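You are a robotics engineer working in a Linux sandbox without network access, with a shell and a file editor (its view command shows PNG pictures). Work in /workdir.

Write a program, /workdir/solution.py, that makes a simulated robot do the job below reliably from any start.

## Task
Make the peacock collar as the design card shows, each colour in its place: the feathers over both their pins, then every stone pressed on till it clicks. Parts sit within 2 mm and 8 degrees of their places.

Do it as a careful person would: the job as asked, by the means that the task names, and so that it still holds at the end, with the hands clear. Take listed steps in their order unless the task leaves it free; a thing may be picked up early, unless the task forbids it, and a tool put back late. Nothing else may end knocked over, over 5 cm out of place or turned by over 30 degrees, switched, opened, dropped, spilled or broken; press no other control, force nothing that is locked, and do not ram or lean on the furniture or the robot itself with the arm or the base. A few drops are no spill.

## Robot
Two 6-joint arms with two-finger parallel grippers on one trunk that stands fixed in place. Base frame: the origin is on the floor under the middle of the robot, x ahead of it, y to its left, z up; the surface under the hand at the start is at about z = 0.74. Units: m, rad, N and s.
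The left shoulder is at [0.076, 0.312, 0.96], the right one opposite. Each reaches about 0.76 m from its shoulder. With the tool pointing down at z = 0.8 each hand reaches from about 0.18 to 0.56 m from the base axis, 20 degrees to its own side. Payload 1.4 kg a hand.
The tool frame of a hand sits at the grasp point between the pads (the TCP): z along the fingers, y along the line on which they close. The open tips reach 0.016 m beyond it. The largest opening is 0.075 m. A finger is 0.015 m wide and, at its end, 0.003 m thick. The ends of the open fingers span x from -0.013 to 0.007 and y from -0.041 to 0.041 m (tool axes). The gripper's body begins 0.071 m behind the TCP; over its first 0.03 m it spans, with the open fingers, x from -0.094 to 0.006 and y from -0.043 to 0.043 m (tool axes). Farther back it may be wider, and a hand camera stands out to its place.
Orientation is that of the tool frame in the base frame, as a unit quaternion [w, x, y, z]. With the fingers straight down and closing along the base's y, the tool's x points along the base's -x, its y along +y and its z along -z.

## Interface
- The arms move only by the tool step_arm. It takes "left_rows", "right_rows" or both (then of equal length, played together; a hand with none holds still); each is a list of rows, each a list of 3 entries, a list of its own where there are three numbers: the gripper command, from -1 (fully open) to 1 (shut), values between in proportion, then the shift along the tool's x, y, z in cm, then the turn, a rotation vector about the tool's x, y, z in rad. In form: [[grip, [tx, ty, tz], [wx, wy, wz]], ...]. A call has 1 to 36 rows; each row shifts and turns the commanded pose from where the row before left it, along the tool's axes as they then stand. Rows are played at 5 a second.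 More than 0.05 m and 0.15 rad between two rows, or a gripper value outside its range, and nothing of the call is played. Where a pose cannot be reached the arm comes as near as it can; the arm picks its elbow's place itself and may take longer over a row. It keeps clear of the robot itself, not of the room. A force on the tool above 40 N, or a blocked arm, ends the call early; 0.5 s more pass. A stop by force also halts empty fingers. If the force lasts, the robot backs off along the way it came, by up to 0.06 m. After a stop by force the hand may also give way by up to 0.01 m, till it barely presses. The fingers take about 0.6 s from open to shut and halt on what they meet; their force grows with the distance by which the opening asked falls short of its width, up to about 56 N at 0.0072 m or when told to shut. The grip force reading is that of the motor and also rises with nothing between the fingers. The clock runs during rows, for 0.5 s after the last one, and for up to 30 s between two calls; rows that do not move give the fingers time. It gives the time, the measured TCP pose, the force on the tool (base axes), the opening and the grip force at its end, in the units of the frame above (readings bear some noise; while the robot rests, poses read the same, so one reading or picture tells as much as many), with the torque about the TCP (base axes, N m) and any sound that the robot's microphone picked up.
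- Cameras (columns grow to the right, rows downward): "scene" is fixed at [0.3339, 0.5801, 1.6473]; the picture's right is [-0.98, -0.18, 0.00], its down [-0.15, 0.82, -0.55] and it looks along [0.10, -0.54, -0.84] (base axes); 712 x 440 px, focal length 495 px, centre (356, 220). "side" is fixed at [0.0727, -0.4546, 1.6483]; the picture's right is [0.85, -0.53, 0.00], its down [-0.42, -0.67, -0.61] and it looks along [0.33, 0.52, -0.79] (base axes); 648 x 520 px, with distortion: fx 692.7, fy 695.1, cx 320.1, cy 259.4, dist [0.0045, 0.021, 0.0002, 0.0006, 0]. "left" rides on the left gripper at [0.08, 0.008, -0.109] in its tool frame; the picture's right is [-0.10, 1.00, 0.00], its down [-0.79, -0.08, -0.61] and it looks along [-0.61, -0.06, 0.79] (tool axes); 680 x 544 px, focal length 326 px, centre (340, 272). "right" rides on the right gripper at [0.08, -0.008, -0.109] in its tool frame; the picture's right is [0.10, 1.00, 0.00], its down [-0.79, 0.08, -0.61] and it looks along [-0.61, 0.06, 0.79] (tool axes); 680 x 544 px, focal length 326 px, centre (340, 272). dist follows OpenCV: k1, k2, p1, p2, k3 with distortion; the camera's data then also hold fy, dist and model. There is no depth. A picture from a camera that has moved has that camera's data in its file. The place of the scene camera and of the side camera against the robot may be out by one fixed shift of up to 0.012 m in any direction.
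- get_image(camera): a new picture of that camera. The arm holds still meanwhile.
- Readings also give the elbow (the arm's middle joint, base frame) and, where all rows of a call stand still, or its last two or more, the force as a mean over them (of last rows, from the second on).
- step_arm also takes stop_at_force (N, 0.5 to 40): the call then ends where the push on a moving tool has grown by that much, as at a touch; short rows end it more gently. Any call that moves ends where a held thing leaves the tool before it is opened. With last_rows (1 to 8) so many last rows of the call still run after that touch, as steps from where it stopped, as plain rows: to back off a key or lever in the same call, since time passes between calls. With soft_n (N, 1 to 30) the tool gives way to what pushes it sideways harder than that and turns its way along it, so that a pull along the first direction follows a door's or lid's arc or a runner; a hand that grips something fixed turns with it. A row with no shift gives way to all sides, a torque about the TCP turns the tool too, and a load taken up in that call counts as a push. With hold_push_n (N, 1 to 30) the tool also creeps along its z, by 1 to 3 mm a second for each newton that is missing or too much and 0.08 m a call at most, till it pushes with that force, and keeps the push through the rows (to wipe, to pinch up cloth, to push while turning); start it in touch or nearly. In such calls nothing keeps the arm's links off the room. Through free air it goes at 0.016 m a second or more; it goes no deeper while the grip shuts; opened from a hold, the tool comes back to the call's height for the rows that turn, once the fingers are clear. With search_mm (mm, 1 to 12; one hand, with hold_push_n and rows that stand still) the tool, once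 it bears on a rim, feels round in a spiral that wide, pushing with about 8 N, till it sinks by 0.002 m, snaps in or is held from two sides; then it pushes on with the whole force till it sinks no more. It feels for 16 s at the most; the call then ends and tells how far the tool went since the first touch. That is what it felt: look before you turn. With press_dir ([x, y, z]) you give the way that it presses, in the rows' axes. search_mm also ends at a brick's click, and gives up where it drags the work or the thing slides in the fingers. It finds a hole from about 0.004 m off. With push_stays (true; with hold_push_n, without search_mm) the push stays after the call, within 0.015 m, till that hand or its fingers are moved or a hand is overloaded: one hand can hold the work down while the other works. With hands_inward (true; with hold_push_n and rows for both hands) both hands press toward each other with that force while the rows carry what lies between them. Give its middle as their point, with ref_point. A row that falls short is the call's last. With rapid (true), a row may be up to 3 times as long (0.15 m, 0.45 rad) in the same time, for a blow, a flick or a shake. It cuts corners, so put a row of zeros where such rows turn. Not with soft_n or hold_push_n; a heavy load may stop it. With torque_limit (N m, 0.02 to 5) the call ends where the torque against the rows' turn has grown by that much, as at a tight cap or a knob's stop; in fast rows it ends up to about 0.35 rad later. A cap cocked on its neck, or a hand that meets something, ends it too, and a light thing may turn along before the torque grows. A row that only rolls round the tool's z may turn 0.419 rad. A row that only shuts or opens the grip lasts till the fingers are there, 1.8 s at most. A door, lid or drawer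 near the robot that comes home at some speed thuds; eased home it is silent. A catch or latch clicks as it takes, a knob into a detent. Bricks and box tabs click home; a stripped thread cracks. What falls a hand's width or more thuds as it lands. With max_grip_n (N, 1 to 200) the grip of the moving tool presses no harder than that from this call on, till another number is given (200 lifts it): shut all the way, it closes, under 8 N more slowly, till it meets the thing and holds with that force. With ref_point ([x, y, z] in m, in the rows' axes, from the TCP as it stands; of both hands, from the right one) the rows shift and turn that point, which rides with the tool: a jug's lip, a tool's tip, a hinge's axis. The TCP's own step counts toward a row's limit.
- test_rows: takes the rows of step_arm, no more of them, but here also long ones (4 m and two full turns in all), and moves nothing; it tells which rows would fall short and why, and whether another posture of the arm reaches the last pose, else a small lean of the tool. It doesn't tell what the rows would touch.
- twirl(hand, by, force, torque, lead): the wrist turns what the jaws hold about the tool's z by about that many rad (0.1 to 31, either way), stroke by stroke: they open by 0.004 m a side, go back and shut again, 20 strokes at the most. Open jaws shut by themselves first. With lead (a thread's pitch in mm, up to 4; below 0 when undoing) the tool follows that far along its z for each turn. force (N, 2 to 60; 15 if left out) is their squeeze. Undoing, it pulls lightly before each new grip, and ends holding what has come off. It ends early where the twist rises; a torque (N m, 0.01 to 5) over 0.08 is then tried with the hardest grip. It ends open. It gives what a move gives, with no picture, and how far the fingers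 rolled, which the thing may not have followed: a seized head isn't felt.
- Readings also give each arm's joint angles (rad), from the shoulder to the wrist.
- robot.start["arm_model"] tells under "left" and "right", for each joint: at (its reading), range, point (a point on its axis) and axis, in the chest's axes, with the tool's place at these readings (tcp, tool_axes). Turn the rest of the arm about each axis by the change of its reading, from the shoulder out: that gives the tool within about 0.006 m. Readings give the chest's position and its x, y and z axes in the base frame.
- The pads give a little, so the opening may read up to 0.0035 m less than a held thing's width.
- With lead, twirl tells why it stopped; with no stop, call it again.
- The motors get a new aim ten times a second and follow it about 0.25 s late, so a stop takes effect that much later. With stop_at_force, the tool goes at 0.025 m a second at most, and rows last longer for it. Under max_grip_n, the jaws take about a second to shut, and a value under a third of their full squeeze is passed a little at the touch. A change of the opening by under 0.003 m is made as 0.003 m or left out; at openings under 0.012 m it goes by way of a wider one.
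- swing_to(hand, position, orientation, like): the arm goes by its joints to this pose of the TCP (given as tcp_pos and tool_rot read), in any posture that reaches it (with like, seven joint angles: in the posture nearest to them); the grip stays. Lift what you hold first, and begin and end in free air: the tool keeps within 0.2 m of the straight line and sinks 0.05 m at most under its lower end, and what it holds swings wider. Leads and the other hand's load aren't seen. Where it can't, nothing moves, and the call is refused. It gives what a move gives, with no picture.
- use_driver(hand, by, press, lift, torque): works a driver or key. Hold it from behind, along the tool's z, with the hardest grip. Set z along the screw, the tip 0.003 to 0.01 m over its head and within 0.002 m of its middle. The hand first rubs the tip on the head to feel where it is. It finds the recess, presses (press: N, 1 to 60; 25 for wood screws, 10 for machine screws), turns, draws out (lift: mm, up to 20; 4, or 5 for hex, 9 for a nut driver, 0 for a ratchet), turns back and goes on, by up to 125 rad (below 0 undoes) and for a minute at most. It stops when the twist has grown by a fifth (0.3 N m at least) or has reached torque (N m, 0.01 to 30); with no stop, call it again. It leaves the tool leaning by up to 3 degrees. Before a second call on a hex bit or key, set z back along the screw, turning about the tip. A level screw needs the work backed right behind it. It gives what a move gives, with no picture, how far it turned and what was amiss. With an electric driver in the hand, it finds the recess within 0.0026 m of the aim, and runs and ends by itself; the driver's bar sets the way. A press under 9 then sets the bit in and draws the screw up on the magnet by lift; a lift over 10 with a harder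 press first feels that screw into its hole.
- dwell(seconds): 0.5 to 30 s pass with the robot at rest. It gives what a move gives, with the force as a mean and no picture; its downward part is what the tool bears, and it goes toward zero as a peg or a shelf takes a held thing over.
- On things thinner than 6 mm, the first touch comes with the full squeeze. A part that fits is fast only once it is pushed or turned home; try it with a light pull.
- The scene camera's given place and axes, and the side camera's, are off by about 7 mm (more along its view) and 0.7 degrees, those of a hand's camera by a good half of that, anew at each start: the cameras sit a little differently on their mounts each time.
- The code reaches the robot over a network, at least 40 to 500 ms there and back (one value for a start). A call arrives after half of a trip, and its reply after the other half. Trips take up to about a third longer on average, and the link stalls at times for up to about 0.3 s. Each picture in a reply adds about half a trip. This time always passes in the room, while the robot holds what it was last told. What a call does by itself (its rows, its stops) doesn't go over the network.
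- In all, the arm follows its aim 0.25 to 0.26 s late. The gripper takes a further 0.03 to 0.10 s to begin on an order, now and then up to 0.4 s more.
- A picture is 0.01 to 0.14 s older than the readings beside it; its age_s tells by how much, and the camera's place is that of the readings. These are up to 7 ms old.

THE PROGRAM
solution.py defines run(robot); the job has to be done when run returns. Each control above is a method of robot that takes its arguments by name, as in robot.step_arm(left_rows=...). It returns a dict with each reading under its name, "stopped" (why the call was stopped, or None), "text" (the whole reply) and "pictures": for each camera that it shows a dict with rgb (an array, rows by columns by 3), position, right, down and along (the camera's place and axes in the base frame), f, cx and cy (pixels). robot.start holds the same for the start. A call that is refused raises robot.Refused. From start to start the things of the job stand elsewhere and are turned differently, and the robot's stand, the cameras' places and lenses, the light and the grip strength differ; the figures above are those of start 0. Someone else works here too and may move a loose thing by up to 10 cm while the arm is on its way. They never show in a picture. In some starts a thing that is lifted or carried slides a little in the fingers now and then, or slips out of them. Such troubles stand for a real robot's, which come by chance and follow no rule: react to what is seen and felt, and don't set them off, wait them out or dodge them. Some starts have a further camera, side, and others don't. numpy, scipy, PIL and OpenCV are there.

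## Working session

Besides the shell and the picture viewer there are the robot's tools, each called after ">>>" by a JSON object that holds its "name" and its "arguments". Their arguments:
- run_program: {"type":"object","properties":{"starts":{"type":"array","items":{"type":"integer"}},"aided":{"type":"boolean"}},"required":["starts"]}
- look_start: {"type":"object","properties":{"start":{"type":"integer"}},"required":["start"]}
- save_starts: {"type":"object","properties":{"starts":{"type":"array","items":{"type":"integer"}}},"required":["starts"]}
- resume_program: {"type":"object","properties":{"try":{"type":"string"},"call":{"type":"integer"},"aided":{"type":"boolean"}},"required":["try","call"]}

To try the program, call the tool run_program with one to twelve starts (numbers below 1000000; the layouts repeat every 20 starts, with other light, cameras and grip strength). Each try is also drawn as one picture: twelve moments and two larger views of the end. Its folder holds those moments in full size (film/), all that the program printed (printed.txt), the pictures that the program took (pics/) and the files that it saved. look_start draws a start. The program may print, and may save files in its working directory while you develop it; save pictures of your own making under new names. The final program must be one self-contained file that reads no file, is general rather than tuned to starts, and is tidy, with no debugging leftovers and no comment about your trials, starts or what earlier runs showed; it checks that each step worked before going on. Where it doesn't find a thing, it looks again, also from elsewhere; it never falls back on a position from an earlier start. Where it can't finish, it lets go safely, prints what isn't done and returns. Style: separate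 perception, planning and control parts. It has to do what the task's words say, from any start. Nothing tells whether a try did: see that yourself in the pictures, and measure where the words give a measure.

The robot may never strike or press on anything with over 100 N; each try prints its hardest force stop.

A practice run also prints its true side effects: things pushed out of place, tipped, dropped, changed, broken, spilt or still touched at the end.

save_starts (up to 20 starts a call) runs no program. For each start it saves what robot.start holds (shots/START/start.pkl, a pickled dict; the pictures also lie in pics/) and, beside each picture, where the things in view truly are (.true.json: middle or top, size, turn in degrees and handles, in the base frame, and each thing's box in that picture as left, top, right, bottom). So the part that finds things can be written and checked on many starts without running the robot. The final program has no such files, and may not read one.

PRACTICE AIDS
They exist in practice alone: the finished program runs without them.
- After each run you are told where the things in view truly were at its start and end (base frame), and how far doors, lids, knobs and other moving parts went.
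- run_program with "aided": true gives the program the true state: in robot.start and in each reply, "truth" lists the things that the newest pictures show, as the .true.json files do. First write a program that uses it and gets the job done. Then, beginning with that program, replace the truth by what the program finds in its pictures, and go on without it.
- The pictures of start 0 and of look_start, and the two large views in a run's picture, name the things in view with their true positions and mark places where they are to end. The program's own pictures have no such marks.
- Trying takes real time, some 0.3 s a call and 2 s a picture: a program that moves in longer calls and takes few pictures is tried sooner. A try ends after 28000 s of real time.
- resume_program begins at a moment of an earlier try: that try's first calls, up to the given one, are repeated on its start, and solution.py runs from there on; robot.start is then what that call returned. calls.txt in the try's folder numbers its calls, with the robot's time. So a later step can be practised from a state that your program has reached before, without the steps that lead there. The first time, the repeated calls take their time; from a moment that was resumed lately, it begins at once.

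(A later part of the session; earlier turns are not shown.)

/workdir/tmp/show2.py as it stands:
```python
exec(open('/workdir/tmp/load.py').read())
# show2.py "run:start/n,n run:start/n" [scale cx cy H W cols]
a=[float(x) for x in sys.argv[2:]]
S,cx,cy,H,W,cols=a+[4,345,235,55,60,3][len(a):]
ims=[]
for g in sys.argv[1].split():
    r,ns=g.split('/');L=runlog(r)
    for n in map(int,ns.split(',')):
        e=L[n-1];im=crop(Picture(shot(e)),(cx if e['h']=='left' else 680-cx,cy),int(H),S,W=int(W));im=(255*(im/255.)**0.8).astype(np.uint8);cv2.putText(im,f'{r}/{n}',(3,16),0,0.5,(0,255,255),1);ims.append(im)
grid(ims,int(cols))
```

>>> {"name": "run_program", "arguments": {"starts": [48,52,55,38,39,40,41,42,43,44,45,46]}}

```text
start 48: the program ran to its end; ended at 590 s after 362 calls; force stops 0; side effects: none; picture: runs/020_start48/film.png
truly, at the start (base frame, m): large feather drop middle [0.308, -0.339, 0.758], turned -175.0 degrees; feather drop middle [0.46, 0.143, 0.758], turned 175.0 degrees; feather drop middle [0.459, -0.424, 0.758], turned -175.0 degrees; feather drop middle [0.468, 0.248, 0.758], turned 175.0 degrees; feather drop middle [0.45, -0.319, 0.758], turned -175.0 degrees; feather drop middle [0.456, 0.093, 0.758], turned 175.0 degrees; feather drop middle [0.463, -0.475, 0.758], turned -175.0 degrees; feather drop middle [0.464, 0.197, 0.758], turned 175.0 degrees; feather drop middle [0.455, -0.37, 0.758], turned -175.0 degrees; snap stone middle [0.364, 0.153, 0.76], turned 85.0 degrees; snap stone middle [0.305, 0.108, 0.76], turned 85.0 degrees; snap stone middle [0.363, -0.43, 0.76], turned 95.0 degrees; snap stone middle [0.313, 0.202, 0.76], turned 85.0 degrees; snap stone middle [0.312, -0.484, 0.76], turned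 95.0 degrees; snap stone middle [0.36, 0.103, 0.76], turned 85.0 degrees; snap stone middle [0.304, -0.39, 0.76], turned 95.0 degrees
truly, at the end (base frame, m): large feather drop middle [0.292, -0.114, 0.762], turned 179.0 degrees; feather drop middle [0.361, -0.023, 0.762], turned 113.0 degrees; feather drop middle [0.307, -0.155, 0.762], turned -156.0 degrees; feather drop middle [0.329, -0.044, 0.762], turned 135.0 degrees; feather drop middle [0.328, -0.186, 0.762], turned -135.0 degrees; feather drop middle [0.307, -0.074, 0.762], turned 157.0 degrees; feather drop middle [0.36, -0.206, 0.762], turned -113.0 degrees; feather drop middle [0.398, -0.017, 0.762], turned 90.0 degrees; feather drop middle [0.397, -0.214, 0.762], turned -91.0 degrees; snap stone middle [0.29, -0.114, 0.771], turned 50.0 degrees; snap stone middle [0.299, -0.071, 0.771], turned 66.0 degrees; snap stone middle [0.356, -0.215, 0.771], turned 136.0 degrees; snap stone middle [0.323, -0.037, 0.771], turned 54.0 degrees; snap stone middle [0.322, -0.192, 0.771], turned 156.0 degrees; snap stone middle [0.358, -0.015, 0.771], turned 72.0 degrees; snap stone middle [0.299, -0.158, 0.771], turned 149.0 degrees
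The collar is finished.

start 52: the program ran to its end; ended at 611 s after 384 calls; force stops 0; side effects: none; picture: runs/020_start52/film.png
truly, at the start (base frame, m): large feather drop middle [0.475, -0.267, 0.758], turned 179.0 degrees; feather drop middle [0.569, 0.213, 0.758], turned -178.0 degrees; feather drop middle [0.617, -0.366, 0.758], turned 179.0 degrees; feather drop middle [0.565, 0.318, 0.758], turned -178.0 degrees; feather drop middle [0.618, -0.261, 0.758], turned 179.0 degrees; feather drop middle [0.571, 0.162, 0.758], turned -178.0 degrees; feather drop middle [0.616, -0.417, 0.758], turned 179.0 degrees; feather drop middle [0.567, 0.267, 0.758], turned -178.0 degrees; feather drop middle [0.617, -0.312, 0.758], turned 179.0 degrees; snap stone middle [0.472, 0.211, 0.76], turned 92.0 degrees; snap stone middle [0.419, 0.159, 0.76], turned 92.0 degrees; snap stone middle [0.52, -0.362, 0.76], turned 89.0 degrees; snap stone middle [0.416, 0.254, 0.76], turned 92.0 degrees; snap stone middle [0.465, -0.411, 0.76], turned 89.0 degrees; snap stone middle [0.474, 0.161, 0.76], turned 92.0 degrees; snap stone middle [0.466, -0.316, 0.76], turned 89.0 degrees
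truly, at the end (base frame, m): large feather drop middle [0.444, -0.065, 0.762], turned 180.0 degrees; feather drop middle [0.511, 0.027, 0.762], turned 111.0 degrees; feather drop middle [0.459, -0.104, 0.762], turned -156.0 degrees; feather drop middle [0.48, 0.007, 0.762], turned 134.0 degrees; feather drop middle [0.48, -0.135, 0.762], turned -135.0 degrees; feather drop middle [0.459, -0.024, 0.762], turned 157.0 degrees; feather drop middle [0.512, -0.156, 0.762], turned -113.0 degrees; feather drop middle [0.548, 0.035, 0.762], turned 90.0 degrees; feather drop middle [0.549, -0.163, 0.762], turned -91.0 degrees; snap stone middle [0.44, -0.065, 0.771], turned 61.0 degrees; snap stone middle [0.45, -0.021, 0.771], turned 74.0 degrees; snap stone middle [0.508, -0.165, 0.771], turned 115.0 degrees; snap stone middle [0.473, 0.013, 0.771], turned 64.0 degrees; snap stone middle [0.474, -0.142, 0.771], turned 127.0 degrees; snap stone middle [0.508, 0.036, 0.771], turned 81.0 degrees; snap stone middle [0.45, -0.109, 0.771], turned 119.0 degrees
The collar is finished.

start 55: the program ran to its end; ended at 693 s after 419 calls; force stops 0; side effects: none; picture: runs/020_start55/film.png
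truly, at the start (base frame, m): large feather drop middle [0.394, -0.215, 0.758], turned 178.0 degrees; feather drop middle [0.527, 0.259, 0.758], turned -173.0 degrees; feather drop middle [0.534, -0.317, 0.758], turned 178.0 degrees; feather drop middle [0.514, 0.363, 0.758], turned -173.0 degrees; feather drop middle [0.538, -0.213, 0.758], turned 178.0 degrees; feather drop middle [0.533, 0.208, 0.758], turned -173.0 degrees; feather drop middle [0.532, -0.368, 0.758], turned 178.0 degrees; feather drop middle [0.52, 0.312, 0.758], turned -173.0 degrees; feather drop middle [0.536, -0.264, 0.758], turned 178.0 degrees; snap stone middle [0.431, 0.249, 0.76], turned 97.0 degrees; snap stone middle [0.382, 0.193, 0.76], turned 97.0 degrees; snap stone middle [0.437, -0.312, 0.76], turned 88.0 degrees; snap stone middle [0.371, 0.287, 0.76], turned 97.0 degrees; snap stone middle [0.381, -0.36, 0.76], turned 88.0 degrees; snap stone middle [0.437, 0.199, 0.76], turned 97.0 degrees; snap stone middle [0.384, -0.265, 0.76], turned 88.0 degrees
truly, at the end (base frame, m): large feather drop middle [0.395, -0.016, 0.762], turned -179.0 degrees; feather drop middle [0.462, 0.076, 0.762], turned 112.0 degrees; feather drop middle [0.411, -0.056, 0.762], turned -156.0 degrees; feather drop middle [0.43, 0.056, 0.762], turned 135.0 degrees; feather drop middle [0.433, -0.086, 0.762], turned -133.0 degrees; feather drop middle [0.409, 0.024, 0.762], turned 158.0 degrees; feather drop middle [0.464, -0.107, 0.762], turned -112.0 degrees; feather drop middle [0.499, 0.084, 0.762], turned 91.0 degrees; feather drop middle [0.501, -0.113, 0.762], turned -89.0 degrees; snap stone middle [0.392, -0.016, 0.771], turned 62.0 degrees; snap stone middle [0.401, 0.028, 0.771],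 turned 77.0 degrees; snap stone middle [0.461, -0.115, 0.771], turned 114.0 degrees; snap stone middle [0.424, 0.062, 0.771], turned 67.0 degrees; snap stone middle [0.426, -0.093, 0.771], turned 129.0 degrees; snap stone middle [0.459, 0.085, 0.771], turned 84.0 degrees; snap stone middle [0.402, -0.06, 0.771], turned 117.0 degrees
Stopped: no teal stone is to be found within reach.
Not done: teal stone on the band's left stud

start 38: the program ran to its end; ended at 536 s after 363 calls; force stops 0; side effects: none; picture: runs/020_start38/film.png
truly, at the start (base frame, m): large feather drop middle [0.285, -0.247, 0.758], turned -180.0 degrees; feather drop middle [0.432, 0.241, 0.758], turned 173.0 degrees; feather drop middle [0.429, -0.343, 0.758], turned -180.0 degrees; feather drop middle [0.444, 0.345, 0.758], turned 173.0 degrees; feather drop middle [0.428, -0.238, 0.758], turned -180.0 degrees; feather drop middle [0.427, 0.19, 0.758], turned 173.0 degrees; feather drop middle [0.429, -0.394, 0.758], turned -180.0 degrees; feather drop middle [0.439, 0.294, 0.758], turned 173.0 degrees; feather drop middle [0.428, -0.289, 0.758], turned -180.0 degrees; snap stone middle [0.337, 0.254, 0.76], turned 83.0 degrees; snap stone middle [0.277, 0.21, 0.76], turned 83.0 degrees; snap stone middle [0.332, -0.342, 0.76], turned 90.0 degrees; snap stone middle [0.287, 0.305, 0.76], turned 83.0 degrees; snap stone middle [0.278, -0.392, 0.76], turned 90.0 degrees; snap stone middle [0.331, 0.204, 0.76], turned 83.0 degrees; snap stone middle [0.277, -0.297, 0.76], turned 90.0 degrees
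truly, at the end (base frame, m): large feather drop middle [0.294, -0.018, 0.762], turned -180.0 degrees; feather drop middle [0.361, 0.075, 0.762], turned 112.0 degrees; feather drop middle [0.31, -0.057, 0.762], turned -154.0 degrees; feather drop middle [0.33, 0.054, 0.762], turned 136.0 degrees; feather drop middle [0.332, -0.088, 0.762], turned -133.0 degrees; feather drop middle [0.309, 0.023, 0.762], turned 157.0 degrees; feather drop middle [0.364, -0.108, 0.762], turned -112.0 degrees; feather drop middle [0.398, 0.082, 0.762], turned 91.0 degrees; feather drop middle [0.4, -0.115, 0.762], turned -90.0 degrees; snap stone middle [0.291, -0.017, 0.771], turned 37.0 degrees; snap stone middle [0.3, 0.027, 0.771], turned 57.0 degrees; snap stone middle [0.36, -0.117, 0.771], turned 132.0 degrees; snap stone middle [0.323, 0.061, 0.771], turned 39.0 degrees; snap stone middle [0.325, -0.095, 0.771], turned 154.0 degrees; snap stone middle [0.358, 0.084, 0.771], turned 67.0 degrees; snap stone middle [0.301, -0.061, 0.771], turned 136.0 degrees
The collar is finished.

start 39: the program ran to its end; ended at 624 s after 420 calls; force stops 0; side effects: none; picture: runs/020_start39/film.png
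truly, at the start (base frame, m): large feather drop middle [0.383, -0.226, 0.758], turned 174.0 degrees; feather drop middle [0.522, 0.24, 0.758], turned -176.0 degrees; feather drop middle [0.517, -0.336, 0.758], turned 174.0 degrees; feather drop middle [0.515, 0.345, 0.758], turned -176.0 degrees; feather drop middle [0.527, -0.232, 0.758], turned 174.0 degrees; feather drop middle [0.526, 0.189, 0.758], turned -176.0 degrees; feather drop middle [0.512, -0.387, 0.758], turned 174.0 degrees; feather drop middle [0.518, 0.294, 0.758], turned -176.0 degrees; feather drop middle [0.522, -0.283, 0.758], turned 174.0 degrees; snap stone middle [0.426, 0.235, 0.76], turned 94.0 degrees; snap stone middle [0.374, 0.182, 0.76], turned 94.0 degrees; snap stone middle [0.421, -0.325, 0.76], turned 84.0 degrees; snap stone middle [0.368, 0.276, 0.76], turned 94.0 degrees; snap stone middle [0.361, -0.369, 0.76], turned 84.0 degrees; snap stone middle [0.429, 0.185, 0.76], turned 94.0 degrees; snap stone middle [0.37, -0.275, 0.76], turned 84.0 degrees
truly, at the end (base frame, m): large feather drop middle [0.394, -0.017, 0.762], turned -179.0 degrees; feather drop middle [0.461, 0.076, 0.762], turned 113.0 degrees; feather drop middle [0.409, -0.056, 0.762], turned -155.0 degrees; feather drop middle [0.429, 0.055, 0.762], turned 134.0 degrees; feather drop middle [0.431, -0.087, 0.762], turned -134.0 degrees; feather drop middle [0.408, 0.023, 0.762], turned 157.0 degrees; feather drop middle [0.464, -0.107, 0.762], turned -112.0 degrees; feather drop middle [0.497, 0.084, 0.762], turned 92.0 degrees; feather drop middle [0.501, -0.113, 0.762], turned -89.0 degrees; snap stone middle [0.391, -0.017, 0.771], turned 60.0 degrees; snap stone middle [0.4, 0.027, 0.771], turned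 76.0 degrees; snap stone middle [0.46, -0.116, 0.771], turned 114.0 degrees; snap stone middle [0.423, 0.061, 0.771], turned 66.0 degrees; snap stone middle [0.425, -0.094, 0.771], turned 128.0 degrees; snap stone middle [0.457, 0.084, 0.771], turned 86.0 degrees; snap stone middle [0.401, -0.061, 0.771], turned 117.0 degrees
The collar is finished.

start 40: the program ran to its end; ended at 648 s after 367 calls; force stops 0; side effects: none; picture: runs/020_start40/film.png
truly, at the start (base frame, m): large feather drop middle [0.383, -0.164, 0.758], turned 178.0 degrees; feather drop middle [0.551, 0.279, 0.758], turned -180.0 degrees; feather drop middle [0.523, -0.267, 0.758], turned 178.0 degrees; feather drop middle [0.551, 0.384, 0.758], turned -180.0 degrees; feather drop middle [0.527, -0.162, 0.758], turned 178.0 degrees; feather drop middle [0.551, 0.228, 0.758], turned -180.0 degrees; feather drop middle [0.521, -0.318, 0.758], turned 178.0 degrees; feather drop middle [0.551, 0.333, 0.758], turned -180.0 degrees; feather drop middle [0.525, -0.213, 0.758], turned 178.0 degrees; snap stone middle [0.455, 0.28, 0.76], turned 90.0 degrees; snap stone middle [0.4, 0.23, 0.76], turned 90.0 degrees; snap stone middle [0.427, -0.261, 0.76], turned 88.0 degrees; snap stone middle [0.4, 0.325, 0.76], turned 90.0 degrees; snap stone middle [0.37, -0.309, 0.76], turned 88.0 degrees; snap stone middle [0.455, 0.23, 0.76], turned 90.0 degrees; snap stone middle [0.373, -0.214, 0.76], turned 88.0 degrees
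truly, at the end (base frame, m): large feather drop middle [0.395, 0.035, 0.762], turned -180.0 degrees; feather drop middle [0.464, 0.126, 0.762], turned 111.0 degrees; feather drop middle [0.409, -0.005, 0.762], turned -157.0 degrees; feather drop middle [0.432, 0.106, 0.762], turned 134.0 degrees; feather drop middle [0.431, -0.036, 0.762], turned -135.0 degrees; feather drop middle [0.41, 0.075, 0.762], turned 155.0 degrees; feather drop middle [0.462, -0.057, 0.762], turned -112.0 degrees; feather drop middle [0.501, 0.132, 0.762], turned 88.0 degrees; feather drop middle [0.499, -0.064, 0.762], turned -91.0 degrees; snap stone middle [0.392, 0.035, 0.771], turned 53.0 degrees; snap stone middle [0.402, 0.079, 0.771], turned 68.0 degrees; snap stone middle [0.458, -0.065, 0.771], turned 111.0 degrees; snap stone middle [0.426, 0.113, 0.771], turned 55.0 degrees; snap stone middle [0.424, -0.043, 0.771], turned 124.0 degrees; snap stone middle [0.46, 0.135, 0.771], turned 77.0 degrees; snap stone middle [0.401, -0.009, 0.771], turned 113.0 degrees
The collar is finished.

start 41: the program ran to its end; ended at 574 s after 369 calls; force stops 0; side effects: none; picture: runs/020_start41/film.png
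truly, at the start (base frame, m): large feather drop middle [0.386, -0.218, 0.758], turned -178.0 degrees; feather drop middle [0.52, 0.237, 0.758], turned -180.0 degrees; feather drop middle [0.532, -0.311, 0.758], turned -178.0 degrees; feather drop middle [0.52, 0.342, 0.758], turned -180.0 degrees; feather drop middle [0.529, -0.206, 0.758], turned -178.0 degrees; feather drop middle [0.52, 0.186, 0.758], turned -180.0 degrees; feather drop middle [0.534, -0.362, 0.758], turned -178.0 degrees; feather drop middle [0.52, 0.291, 0.758], turned -180.0 degrees; feather drop middle [0.531, -0.257, 0.758], turned -178.0 degrees; snap stone middle [0.423, 0.239, 0.76], turned 90.0 degrees; snap stone middle [0.368, 0.189, 0.76], turned 90.0 degrees; snap stone middle [0.436, -0.312, 0.76], turned 92.0 degrees; snap stone middle [0.368, 0.284, 0.76], turned 90.0 degrees; snap stone middle [0.382, -0.363, 0.76], turned 92.0 degrees; snap stone middle [0.423, 0.189, 0.76], turned 90.0 degrees; snap stone middle [0.38, -0.268, 0.76], turned 92.0 degrees
truly, at the end (base frame, m): large feather drop middle [0.395, -0.013, 0.762], turned 179.0 degrees; feather drop middle [0.465, 0.078, 0.762], turned 111.0 degrees; feather drop middle [0.409, -0.053, 0.762], turned -157.0 degrees; feather drop middle [0.433, 0.058, 0.762], turned 133.0 degrees; feather drop middle [0.43, -0.084, 0.762], turned -135.0 degrees; feather drop middle [0.41, 0.027, 0.762], turned 155.0 degrees; feather drop middle [0.461, -0.105, 0.762], turned -113.0 degrees; feather drop middle [0.502, 0.084, 0.762], turned 88.0 degrees; feather drop middle [0.498, -0.114, 0.762], turned -91.0 degrees; snap stone middle [0.392, -0.013, 0.771], turned 56.0 degrees; snap stone middle [0.402, 0.031, 0.771],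 turned 71.0 degrees; snap stone middle [0.457, -0.114, 0.771], turned 117.0 degrees; snap stone middle [0.426, 0.064, 0.771], turned 60.0 degrees; snap stone middle [0.423, -0.091, 0.771], turned 132.0 degrees; snap stone middle [0.461, 0.086, 0.771], turned 78.0 degrees; snap stone middle [0.4, -0.057, 0.771], turned 120.0 degrees
The collar is finished.

start 42: the program ran to its end; ended at 674 s after 419 calls; force stops 0; side effects: none; picture: runs/020_start42/film.png
truly, at the start (base frame, m): large feather drop middle [0.398, -0.227, 0.758], turned -179.0 degrees; feather drop middle [0.556, 0.262, 0.758], turned -177.0 degrees; feather drop middle [0.543, -0.321, 0.758], turned -179.0 degrees; feather drop middle [0.55, 0.367, 0.758], turned -177.0 degrees; feather drop middle [0.541, -0.216, 0.758], turned -179.0 degrees; feather drop middle [0.558, 0.211, 0.758], turned -177.0 degrees; feather drop middle [0.544, -0.372, 0.758], turned -179.0 degrees; feather drop middle [0.553, 0.316, 0.758], turned -177.0 degrees; feather drop middle [0.542, -0.267, 0.758], turned -179.0 degrees; snap stone middle [0.459, 0.259, 0.76], turned 93.0 degrees; snap stone middle [0.407, 0.206, 0.76], turned 93.0 degrees; snap stone middle [0.447, -0.321, 0.76], turned 91.0 degrees; snap stone middle [0.402, 0.301, 0.76], turned 93.0 degrees; snap stone middle [0.393, -0.372, 0.76], turned 91.0 degrees; snap stone middle [0.462, 0.209, 0.76], turned 93.0 degrees; snap stone middle [0.391, -0.277, 0.76], turned 91.0 degrees
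truly, at the end (base frame, m): large feather drop middle [0.393, -0.017, 0.762], turned -179.0 degrees; feather drop middle [0.459, 0.076, 0.762], turned 114.0 degrees; feather drop middle [0.409, -0.057, 0.762], turned -154.0 degrees; feather drop middle [0.428, 0.055, 0.762], turned 135.0 degrees; feather drop middle [0.431, -0.088, 0.762], turned -133.0 degrees; feather drop middle [0.407, 0.023, 0.762], turned 157.0 degrees; feather drop middle [0.463, -0.107, 0.762], turned -110.0 degrees; feather drop middle [0.496, 0.084, 0.762], turned 92.0 degrees; feather drop middle [0.5, -0.113, 0.762], turned -88.0 degrees; snap stone middle [0.39, -0.017, 0.771], turned 54.0 degrees; snap stone middle [0.399, 0.027, 0.771], turned 69.0 degrees; snap stone middle [0.459, -0.116, 0.771], turned 121.0 degrees; snap stone middle [0.422, 0.062, 0.771], turned 59.0 degrees; snap stone middle [0.424, -0.094, 0.771], turned 137.0 degrees; snap stone middle [0.456, 0.085, 0.771], turned 78.0 degrees; snap stone middle [0.4, -0.06, 0.771], turned 125.0 degrees
The collar is finished.

start 43: the program ran to its end; ended at 829 s after 576 calls; force stops 0; side effects: none; picture: runs/020_start43/film.png
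truly, at the start (base frame, m): large feather drop middle [0.283, -0.187, 0.758], turned -176.0 degrees; feather drop middle [0.44, 0.276, 0.758], turned 178.0 degrees; feather drop middle [0.433, -0.274, 0.758], turned -176.0 degrees; feather drop middle [0.443, 0.381, 0.758], turned 178.0 degrees; feather drop middle [0.426, -0.17, 0.758], turned -176.0 degrees; feather drop middle [0.439, 0.225, 0.758], turned 178.0 degrees; feather drop middle [0.437, -0.325, 0.758], turned -176.0 degrees; feather drop middle [0.442, 0.33, 0.758], turned 178.0 degrees; feather drop middle [0.429, -0.22, 0.758], turned -176.0 degrees; snap stone middle [0.344, 0.281, 0.76], turned 88.0 degrees; snap stone middle [0.288, 0.232, 0.76], turned 88.0 degrees; snap stone middle [0.337, -0.279, 0.76], turned 94.0 degrees; snap stone middle [0.29, 0.327, 0.76], turned 88.0 degrees; snap stone middle [0.285, -0.332, 0.76], turned 94.0 degrees; snap stone middle [0.343, 0.231, 0.76], turned 88.0 degrees; snap stone middle [0.279, -0.238, 0.76], turned 94.0 degrees
truly, at the end (base frame, m): large feather drop middle [0.292, 0.032, 0.762], turned -177.0 degrees; feather drop middle [0.358, 0.125, 0.762], turned 114.0 degrees; feather drop middle [0.309, -0.008, 0.762], turned -154.0 degrees; feather drop middle [0.327, 0.103, 0.762], turned 136.0 degrees; feather drop middle [0.331, -0.038, 0.762], turned -131.0 degrees; feather drop middle [0.306, 0.072, 0.762], turned 158.0 degrees; feather drop middle [0.363, -0.058, 0.762], turned -110.0 degrees; feather drop middle [0.394, 0.134, 0.762], turned 91.0 degrees; feather drop middle [0.4, -0.064, 0.762], turned -89.0 degrees; snap stone middle [0.289, 0.031, 0.771], turned 44.0 degrees; snap stone middle [0.297, 0.076, 0.771], turned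 63.0 degrees; snap stone middle [0.36, -0.067, 0.771], turned 128.0 degrees; snap stone middle [0.32, 0.11, 0.771], turned 46.0 degrees; snap stone middle [0.325, -0.045, 0.771], turned 147.0 degrees; snap stone middle [0.354, 0.134, 0.771], turned 73.0 degrees; snap stone middle [0.3, -0.012, 0.771], turned 129.0 degrees
Stopped: a stone does not go on.
Not done: teal stone on the band's left stud

start 44: the program ran to its end; ended at 605 s after 358 calls; force stops 0; side effects: none; picture: runs/020_start44/film.png
truly, at the start (base frame, m): large feather drop middle [0.323, -0.281, 0.758], turned 177.0 degrees; feather drop middle [0.467, 0.18, 0.758], turned -179.0 degrees; feather drop middle [0.462, -0.384, 0.758], turned 177.0 degrees; feather drop middle [0.465, 0.285, 0.758], turned -179.0 degrees; feather drop middle [0.467, -0.279, 0.758], turned 177.0 degrees; feather drop middle [0.468, 0.129, 0.758], turned -179.0 degrees; feather drop middle [0.459, -0.435, 0.758], turned 177.0 degrees; feather drop middle [0.466, 0.234, 0.758], turned -179.0 degrees; feather drop middle [0.464, -0.33, 0.758], turned 177.0 degrees; snap stone middle [0.371, 0.181, 0.76], turned 91.0 degrees; snap stone middle [0.317, 0.129, 0.76], turned 91.0 degrees; snap stone middle [0.366, -0.378, 0.76], turned 87.0 degrees; snap stone middle [0.315, 0.224, 0.76], turned 91.0 degrees; snap stone middle [0.308, -0.425, 0.76], turned 87.0 degrees; snap stone middle [0.372, 0.131, 0.76], turned 91.0 degrees; snap stone middle [0.313, -0.33, 0.76], turned 87.0 degrees
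truly, at the end (base frame, m): large feather drop middle [0.295, -0.064, 0.762], turned 179.0 degrees; feather drop middle [0.363, 0.027, 0.762], turned 112.0 degrees; feather drop middle [0.363, -0.156, 0.762], turned -111.0 degrees; feather drop middle [0.332, 0.006, 0.762], turned 134.0 degrees; feather drop middle [0.331, -0.135, 0.762], turned -133.0 degrees; feather drop middle [0.31, -0.024, 0.762], turned 156.0 degrees; feather drop middle [0.31, -0.104, 0.762], turned -156.0 degrees; feather drop middle [0.4, 0.034, 0.762], turned 90.0 degrees; feather drop middle [0.4, -0.163, 0.762], turned -90.0 degrees; snap stone middle [0.292, -0.064, 0.771], turned 53.0 degrees; snap stone middle [0.301, -0.02, 0.771], turned 71.0 degrees; snap stone middle [0.359, -0.165, 0.771], turned 125.0 degrees; snap stone middle [0.325, 0.013, 0.771], turned 60.0 degrees; snap stone middle [0.325, -0.142, 0.771], turned 144.0 degrees; snap stone middle [0.36, 0.036, 0.771], turned 77.0 degrees; snap stone middle [0.301, -0.108, 0.771], turned 132.0 degrees
The collar is finished.

start 45: the program ran to its end; ended at 519 s after 361 calls; force stops 0; side effects: none; picture: runs/020_start45/film.png
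truly, at the start (base frame, m): large feather drop middle [0.31, -0.273, 0.758], turned -179.0 degrees; feather drop middle [0.463, 0.184, 0.758], turned 177.0 degrees; feather drop middle [0.455, -0.367, 0.758], turned -179.0 degrees; feather drop middle [0.469, 0.289, 0.758], turned 177.0 degrees; feather drop middle [0.453, -0.262, 0.758], turned -179.0 degrees; feather drop middle [0.461, 0.133, 0.758], turned 177.0 degrees; feather drop middle [0.456, -0.418, 0.758], turned -179.0 degrees; feather drop middle [0.466, 0.238, 0.758], turned 177.0 degrees; feather drop middle [0.454, -0.313, 0.758], turned -179.0 degrees; snap stone middle [0.367, 0.191, 0.76], turned 87.0 degrees; snap stone middle [0.31, 0.144, 0.76], turned 87.0 degrees; snap stone middle [0.359, -0.367, 0.76], turned 91.0 degrees; snap stone middle [0.315, 0.239, 0.76], turned 87.0 degrees; snap stone middle [0.305, -0.418, 0.76], turned 91.0 degrees; snap stone middle [0.365, 0.141, 0.76], turned 87.0 degrees; snap stone middle [0.303, -0.323, 0.76], turned 91.0 degrees
truly, at the end (base frame, m): large feather drop middle [0.295, -0.066, 0.762], turned 180.0 degrees; feather drop middle [0.363, 0.026, 0.762], turned 112.0 degrees; feather drop middle [0.31, -0.106, 0.762], turned -156.0 degrees; feather drop middle [0.331, 0.005, 0.762], turned 134.0 degrees; feather drop middle [0.332, -0.137, 0.762], turned -134.0 degrees; feather drop middle [0.31, -0.025, 0.762], turned 156.0 degrees; feather drop middle [0.363, -0.157, 0.762], turned -113.0 degrees; feather drop middle [0.4, 0.033, 0.762], turned 89.0 degrees; feather drop middle [0.4, -0.164, 0.762], turned -90.0 degrees; snap stone middle [0.292, -0.065, 0.771], turned 48.0 degrees; snap stone middle [0.301, -0.022, 0.771], turned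 65.0 degrees; snap stone middle [0.36, -0.166, 0.771], turned 128.0 degrees; snap stone middle [0.325, 0.012, 0.771], turned 53.0 degrees; snap stone middle [0.325, -0.143, 0.771], turned 149.0 degrees; snap stone middle [0.36, 0.035, 0.771], turned 72.0 degrees; snap stone middle [0.301, -0.109, 0.771], turned 136.0 degrees
The collar is finished.

start 46: the program ran to its end; ended at 598 s after 356 calls; force stops 0; side effects: none; picture: runs/020_start46/film.png
truly, at the start (base frame, m): large feather drop middle [0.316, -0.219, 0.758], turned -180.0 degrees; feather drop middle [0.459, 0.234, 0.758], turned 178.0 degrees; feather drop middle [0.46, -0.315, 0.758], turned -180.0 degrees; feather drop middle [0.463, 0.339, 0.758], turned 178.0 degrees; feather drop middle [0.46, -0.21, 0.758], turned -180.0 degrees; feather drop middle [0.457, 0.183, 0.758], turned 178.0 degrees; feather drop middle [0.461, -0.366, 0.758], turned -180.0 degrees; feather drop middle [0.461, 0.288, 0.758], turned 178.0 degrees; feather drop middle [0.46, -0.261, 0.758], turned -180.0 degrees; snap stone middle [0.363, 0.239, 0.76], turned 88.0 degrees; snap stone middle [0.306, 0.191, 0.76], turned 88.0 degrees; snap stone middle [0.364, -0.314, 0.76], turned 90.0 degrees; snap stone middle [0.309, 0.286, 0.76], turned 88.0 degrees; snap stone middle [0.309, -0.364, 0.76], turned 90.0 degrees; snap stone middle [0.361, 0.189, 0.76], turned 88.0 degrees; snap stone middle [0.309, -0.269, 0.76], turned 90.0 degrees
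truly, at the end (base frame, m): large feather drop middle [0.294, -0.016, 0.762], turned -180.0 degrees; feather drop middle [0.363, 0.075, 0.762], turned 111.0 degrees; feather drop middle [0.309, -0.056, 0.762], turned -157.0 degrees; feather drop middle [0.331, 0.055, 0.762], turned 133.0 degrees; feather drop middle [0.33, -0.087, 0.762], turned -135.0 degrees; feather drop middle [0.309, 0.025, 0.762], turned 157.0 degrees; feather drop middle [0.362, -0.107, 0.762], turned -113.0 degrees; feather drop middle [0.4, 0.083, 0.762], turned 89.0 degrees; feather drop middle [0.399, -0.115, 0.762], turned -91.0 degrees; snap stone middle [0.291, -0.015, 0.771], turned 45.0 degrees; snap stone middle [0.301, 0.028, 0.771], turned 63.0 degrees; snap stone middle [0.358, -0.116, 0.771], turned 125.0 degrees; snap stone middle [0.325, 0.062, 0.771], turned 49.0 degrees; snap stone middle [0.324, -0.093, 0.771], turned 145.0 degrees; snap stone middle [0.359, 0.084, 0.771], turned 72.0 degrees; snap stone middle [0.3, -0.059, 0.771], turned 129.0 degrees
The collar is finished.
```

```bash
cd /workdir; grep -c "" runs/020_start*/notes.txt | head -0; for s in 55 43; do echo "#### $s"; sed -n "/teal stone on the band's left stud try 1/,\$p" runs/020_start$s/notes.txt | grep -v "feather [01]\.\|move \|sits? .*(np\|  collar [01]" | cut -c1-170 | head -60; done
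```

```text
#### 55
[343] == left teal stone on the band's left stud try 1 from [407.1 340.9 754.5]
[345]     teal stone 1.0 59 [410.2 342.8 753.5   0.2  -0.2  -0.1]
[347]   before grip 0.9 53 [-2.2 -0.4  0.2] [ 2.6 -0.5 -1.1 -0.4 -1.   0. ]
[349]   before grip 0.9 53 [-0.8  0.1 -1.3] [-0.   0.1 -0.5 -0.3 -0.8 -0. ]
[351]   before grip 1.0 59 [-0.6  0.9 -1.5] [ 0.1 -0.3  0.3 -0.1 -0.7 -0. ]
[353]   before grip 1.0 59 [-2.2 -0.1 -0.4] [ 0.9  0.1 -0.  -0.2 -0.4 -0. ]
[355]   before grip 1.0 59 [-0.9 -0.1 -1.8] [ 0.4  0.1 -0.1 -0.3 -0.5 -0. ]
[357]   before grip 0.98 58 [-1.   0.3 -0.4] [ 0.2 -0.7 -0.3  0.2 -0.2  0. ]
[359]   width 0.0152 54.0 [1.1 0.  0.4 0.  0.  0. ] pitch 0.45 elbow 2.363
[362]   held (0.92, 35, array([ 0.2, -0.2,  0.2,  0.1, -0.9,  0. ])) (0.92, 35, array([ 0.4, -0.2,  0.2,  0.1, -1.6,  0. ]))
[364]   held (0.85, 33, array([ 0.9, -0.1, -0.1,  0.1, -1. , -0. ])) (0.87, 34, array([ 1.2, -0.1, -0.1,  0.1, -2. , -0. ]))
[364]   PART-SLOT [ 4.  -0.1  0.6 -0.1 -1.1 -0.4] lead [0. 0.]
[366]   held (0.87, 33, array([ 0. , -0.2,  0.2,  0.1, -1. ,  0. ])) (0.79, 30, array([ 0.4, -0.2,  0.2,  0.1, -2. ,  0. ]))
[366]   PART-SLOT [-0.2  0.3  2.9 -0.  -0.6 -0.6] lead [-2.   0.1]
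[367]   press 12 [-0.9, 0.2, 13.0] [-1.  2.  3.  2.  2. -3.] [-1.1  1.7 -2. ]
[368]   press 18 [-1.0, 0.0, 15.0] [ 0.  2.  5.  6.  4. -2.] [-2.6  2.2 -2.9]
[369]   press 24 [-1.5, -0.1, 21.5] [ 0.  7. 10.  9.  5. -3.] [-5.3  3.9 -7.1]
[372]   held None None
[374]   held None None
[374]   PART-SLOT [ 0.   0.9 -0.6  0.1 -0.4 -0. ] lead [0. 0.]
[375]   press 12 [0.8, -0.8, 14.2] [-1.  0.  5.  0.  0. -2.] [-1.1  1.3 -1.5]
[376]   press 18 [-0.7, 1.7, 16.6] [ 0.  2.  7.  4.  1. -2.] [-3.   1.9 -3.3]
[377]   press 24 [-2.1, 1.3, 23.1] [-1.  2.  9.  9.  1. -4.] [-4.3  3.3 -4.2]
[378]   press 30 [-1.4, -0.4, 27.2] [ 2. 14. 10. 14.  5. -4.] [ -8.    4.1 -10.9]
[382]    -> False
[382] == left teal stone on the band's left stud try 2 from [548.   40.9 759.2]
[385]    -> False
[397]   no collar
[399]   no collar
[401]   no collar
[414]   no collar
[416]   no collar
[418]   no collar
#### 43
[368] == left teal stone on the band's left stud try 1 from [318.5 381.3 754.8]
[370]     teal stone 0.86 51 [319.8 382.6 751.9  -0.1   0.7  -0. ]
[372]   before grip 0.95 56 [ 0.1  0.7 -1. ] [ 0.6  0.3 -0.7  0.4  1.5  0. ]
[374]   before grip 0.93 55 [ 0.9  0.4 -1.4] [-0.7  0.4 -0.2  0.2  0.9 -0. ]
[376]   before grip 0.98 58 [-1.   0.3  2. ] [ 1.  -0.3 -0.6  0.5  0.6 -0. ]
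[378]   before grip 0.93 55 [ 0.  -0.7 -0.2] [ 0.2 -0.5 -0.1 -0.1  0.1 -0. ]
[380]   width 0.015 59.7 [0.5 0.  0.1 0.  0.  0. ] pitch 0.1 elbow 2.168
[383]   held (0.89, 34, array([-0.5, -0.1,  0.1,  0.1, -0.6, -0. ])) (0.89, 34, array([-0.4, -0.1,  0.1,  0.1, -1.3, -0. ]))
[385]   held (0.84, 31, array([-0.4, -0.2,  0.1,  0. , -0.7,  0. ])) (0.84, 31, array([-0.3, -0.2,  0.1,  0. , -1.4,  0. ]))
[385]   PART-SLOT [ 1.2 -0.3  0.8 -0.  -0.5 -0.2] lead [0. 0.]
[386]   press 12 [-0.3, -0.6, 10.4] [-1.  7.  4. -7.  0.  0.] [-0.7  0.8 -3.8]
[387]   press 18 [1.6, -0.8, 18.0] [ 0.  7.  5. -9.  0. -2.] [-0.7  0.5 -4.1]
[388]   press 24 [0.2, -0.3, 20.8] [  0.   9.   7. -10.   1.  -2.] [-1.3  1.  -5.3]
[392]    -> False
[392] == left teal stone on the band's left stud try 2 from [432.5  95.9 759.6]
[394]     teal stone 0.92 54 [433.7  95.1 755.9   0.3   0.1  -0. ]
[396]   before grip 0.85 50 [ 1.3 -0.3  0.5] [-0.1 -0.5  1.5  0.1 -0.5  0. ]
[398]   width 0.0146 60.1 [-0.8  0.  -0.5  0.   0.   0. ] pitch 0.25 elbow 1.641
[401]   held (0.9, 36, array([-0.5, -0.2,  0.1,  0.1,  0. , -0. ])) (0.9, 36, array([-0.5, -0.2,  0.1,  0.1,  0.1, -0. ]))
[403]   held (0.9, 36, array([-0.5, -0.2,  0.2,  0.1, -0.1,  0. ])) (0.9, 36, array([-0.5, -0.1,  0.2,  0.1, -0.1,  0. ]))
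[403]   PART-SLOT [ 0.6  0.6  1.1 -0.1 -0.6 -0. ] lead [0. 0.]
[404]   press 12 [0.0, -1.6, 8.1] [ 0.  3.  2. -1.  2. -2.] [-0.7  0.9 -1.6]
[405]   press 18 [1.5, -0.5, 15.5] [  0.   3.  14. -14.   2.  -2.] [-1.9  1.5 -4.2]
[406]   press 24 [-0.8, -1.5, 19.0] [  0.   7.  16. -14.   4.  -3.] [-3.1  2.6 -6.2]
[407]   press 30 [0.4, -0.6, 24.5] [  1.  10.  17. -10.   4.  -3.] [-4.9  3.1 -7.7]
[410]   held (0.73, 30, array([-0.4, -0.4,  0.1,  0. , -0.2, -0. ])) (0.81, 34, array([-0.6, -0.3,  0.1,  0.1,  0.5, -0. ]))
[412]   held (0.8, 32, array([-0.5, -0.1,  0.1,  0.1, -0.5,  0. ])) (0.82, 33, array([-0.3, -0.1,  0.1,  0.1, -1.1,  0. ]))
[412]   PART-SLOT [ 2.2  0.2 -0.6  0.  -1.  -0. ] lead [0. 0.]
[413]   press 12 [0.5, 0.4, 12.4] [ 0.  4.  7. -4.  2.  0.] [-1.9  1.4 -3.1]
[414]   press 18 [-0.1, -0.3, 14.7] [-1.  4.  9. -4.  0. -2.] [-2.5  2.  -3.6]
[415]   press 24 [1.1, 0.4, 20.9] [ 0.  6. 14. -6.  2. -2.] [-4.1  2.7 -5.5]
[416]   press 30 [0.8, 0.9, 26.6] [-1.  9. 16. -2.  2. -2.] [-5.9  4.2 -7.2]
[417]   press 36 [1.0, -0.3, 30.7] [-1. 20. 18.  0.  2. -4.] [ -8.8   5.9 -12. ]
[421]    -> False
[421] == left teal stone on the band's left stud try 3 from [431.8  95.8 759.6]
[423]     teal stone 0.83 49 [431.7  96.  756.4   0.2   0.5   0.1]
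[425]   before grip 0.92 54 [-0.3  0.7  0.3] [-1.7 -0.6  0.7  0.3 -0.5  0. ]
[427]   width 0.015 60.2 [ 0.1  0.  -1.1  0.   0.   0. ] pitch 0.25 elbow 1.655
[430]   held (0.82, 31, array([ 1.5, -0.4,  0.1,  0.1, -0.2, -0. ])) (0.79, 30, array([ 1.6, -0.4,  0.1,  0.1, -0.6, -0. ]))
[432]   held (0.84, 32, array([ 1.5, -0.3,  0.2,  0.1, -0.4, -0. ])) (0.84, 32, array([ 1.7, -0.3,  0.2,  0.1, -1.2,  0. ]))
[432]   PART-SLOT [ 3.8 -0.3  0.1  0.2 -1.  -0.1] lead [0. 0.]
[434]   held (0.82, 31, array([ 1.3, -0.4,  0.2,  0.1, -0.2,  0. ])) (0.84, 32, array([ 1.4, -0.4,  0.2,  0.1, -0.7,  0. ]))
[434]   PART-SLOT [-0.9  0.   1.4 -0.1  0.2 -0.1] lead [-1.9  0.1]
[435]   press 12 [1.5, -0.8, 14.0] [ 0.  2.  4. -3.  0. -2.] [-1.   0.6 -1.6]
[436]   press 18 [-0.7, -0.9, 15.7] [ 0.  0.  9. -8.  3. -2.] [-1.   1.2 -1.9]
[437]   press 24 [-0.6, -0.7, 21.5] [ -2.   9.  12. -10.   3.  -5.] [-2.5  3.2 -6.1]
[438]   press 30 [0.0, 0.4, 25.1] [-2. 13. 14. -5.  5. -5.] [-4.8  4.8 -8.1]
[439]   press 36 [0.2, -1.6, 29.7] [ 0. 25. 16. -5.  7. -5.] [ -7.7   5.8 -13.3]
[442]   held None None
[444]   held (0.57, 23, array([ 0.4, -0.2,  0. ,  0.1, -0.7,  0. ])) (0.6, 21, array([ 4.1, -0.5,  0.1,  0.1, -0.6, -0. ]))
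[444]   PART-SLOT [-0.7 -0.5  0.1 -0.  -0.6 -0.1] lead [0. 0.]
[445]   press 12 [1.5, 0.2, 9.5] [-3.  5.  3. -4.  0. -2.] [-0.3  1.7 -2.6]
[446]   press 18 [1.0, -0.7, 17.6] [ 0.  7.  5. -4.  2. -2.] [-1.7  1.4 -3.8]
[447]   press 24 [1.3, 0.1, 21.9] [-3.  9.  6. -4.  2. -4.] [-1.7  3.  -4.8]
[448]   press 30 [0.7, -2.5, 25.8] [-1. 11. 12. -2.  2. -4.] [-4.9  3.7 -7. ]
[449]   press 36 [1.5, -0.7, 29.9] [ 0. 21. 13.  2.  4. -4.] [ -7.8   5.2 -11.1]
[453]    -> False
[453] == left teal stone on the band's left stud try 4 from [430.7  95.9 759.6]
[455]     teal stone 0.88 52 [432.4  94.9 757.1  -0.2   0.7  -0. ]
[457]   before grip 0.88 52 [ 2.6  0.2 -0.1] [-2.4  0.1  1.3  0.2 -0.3  0. ]
```

```bash
cd /workdir && grep "try [2-9]\|INTERR\|STOP\|> False\|part gone\|Trace\|no collar" runs/020_start*/notes.txt | cut -c10-130 | grep -v "start43\|start55"
```

```text
start41/notes.txt:[174]    -> False
start41/notes.txt:[174] == right blue stone on ray 6 try 2 from [ 378.4 -257.9  753.9]
start42/notes.txt:[262]   no collar
start42/notes.txt:[266]   no collar
start42/notes.txt:[268]   no collar
start42/notes.txt:[268]   no collar
start42/notes.txt:[272]   no collar
start42/notes.txt:[272]   no collar
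start42/notes.txt:[274] INTERRUPTED the collar is not clear to see
start42/notes.txt:[281]    -> False
start42/notes.txt:[281] == right teal stone on the band's right stud try 2 from [ 427.6 -279.1  755.2]
start52/notes.txt:[5]   no collar
start52/notes.txt:[9]   no collar
start52/notes.txt:[13]   no collar
start52/notes.txt:[19]   no collar
start52/notes.txt:[21]   no collar
start52/notes.txt:[114]    -> False
start52/notes.txt:[114] == right green feather on ray 6 try 2 from [ 603.2 -357.9  754.3]
```

```bash
cd /workdir && python3 tmp/show2.py "020:43/383,385,394,396,403,412,423,425" 2.6 345 235 70 80 4
```

```text
(no output)
```

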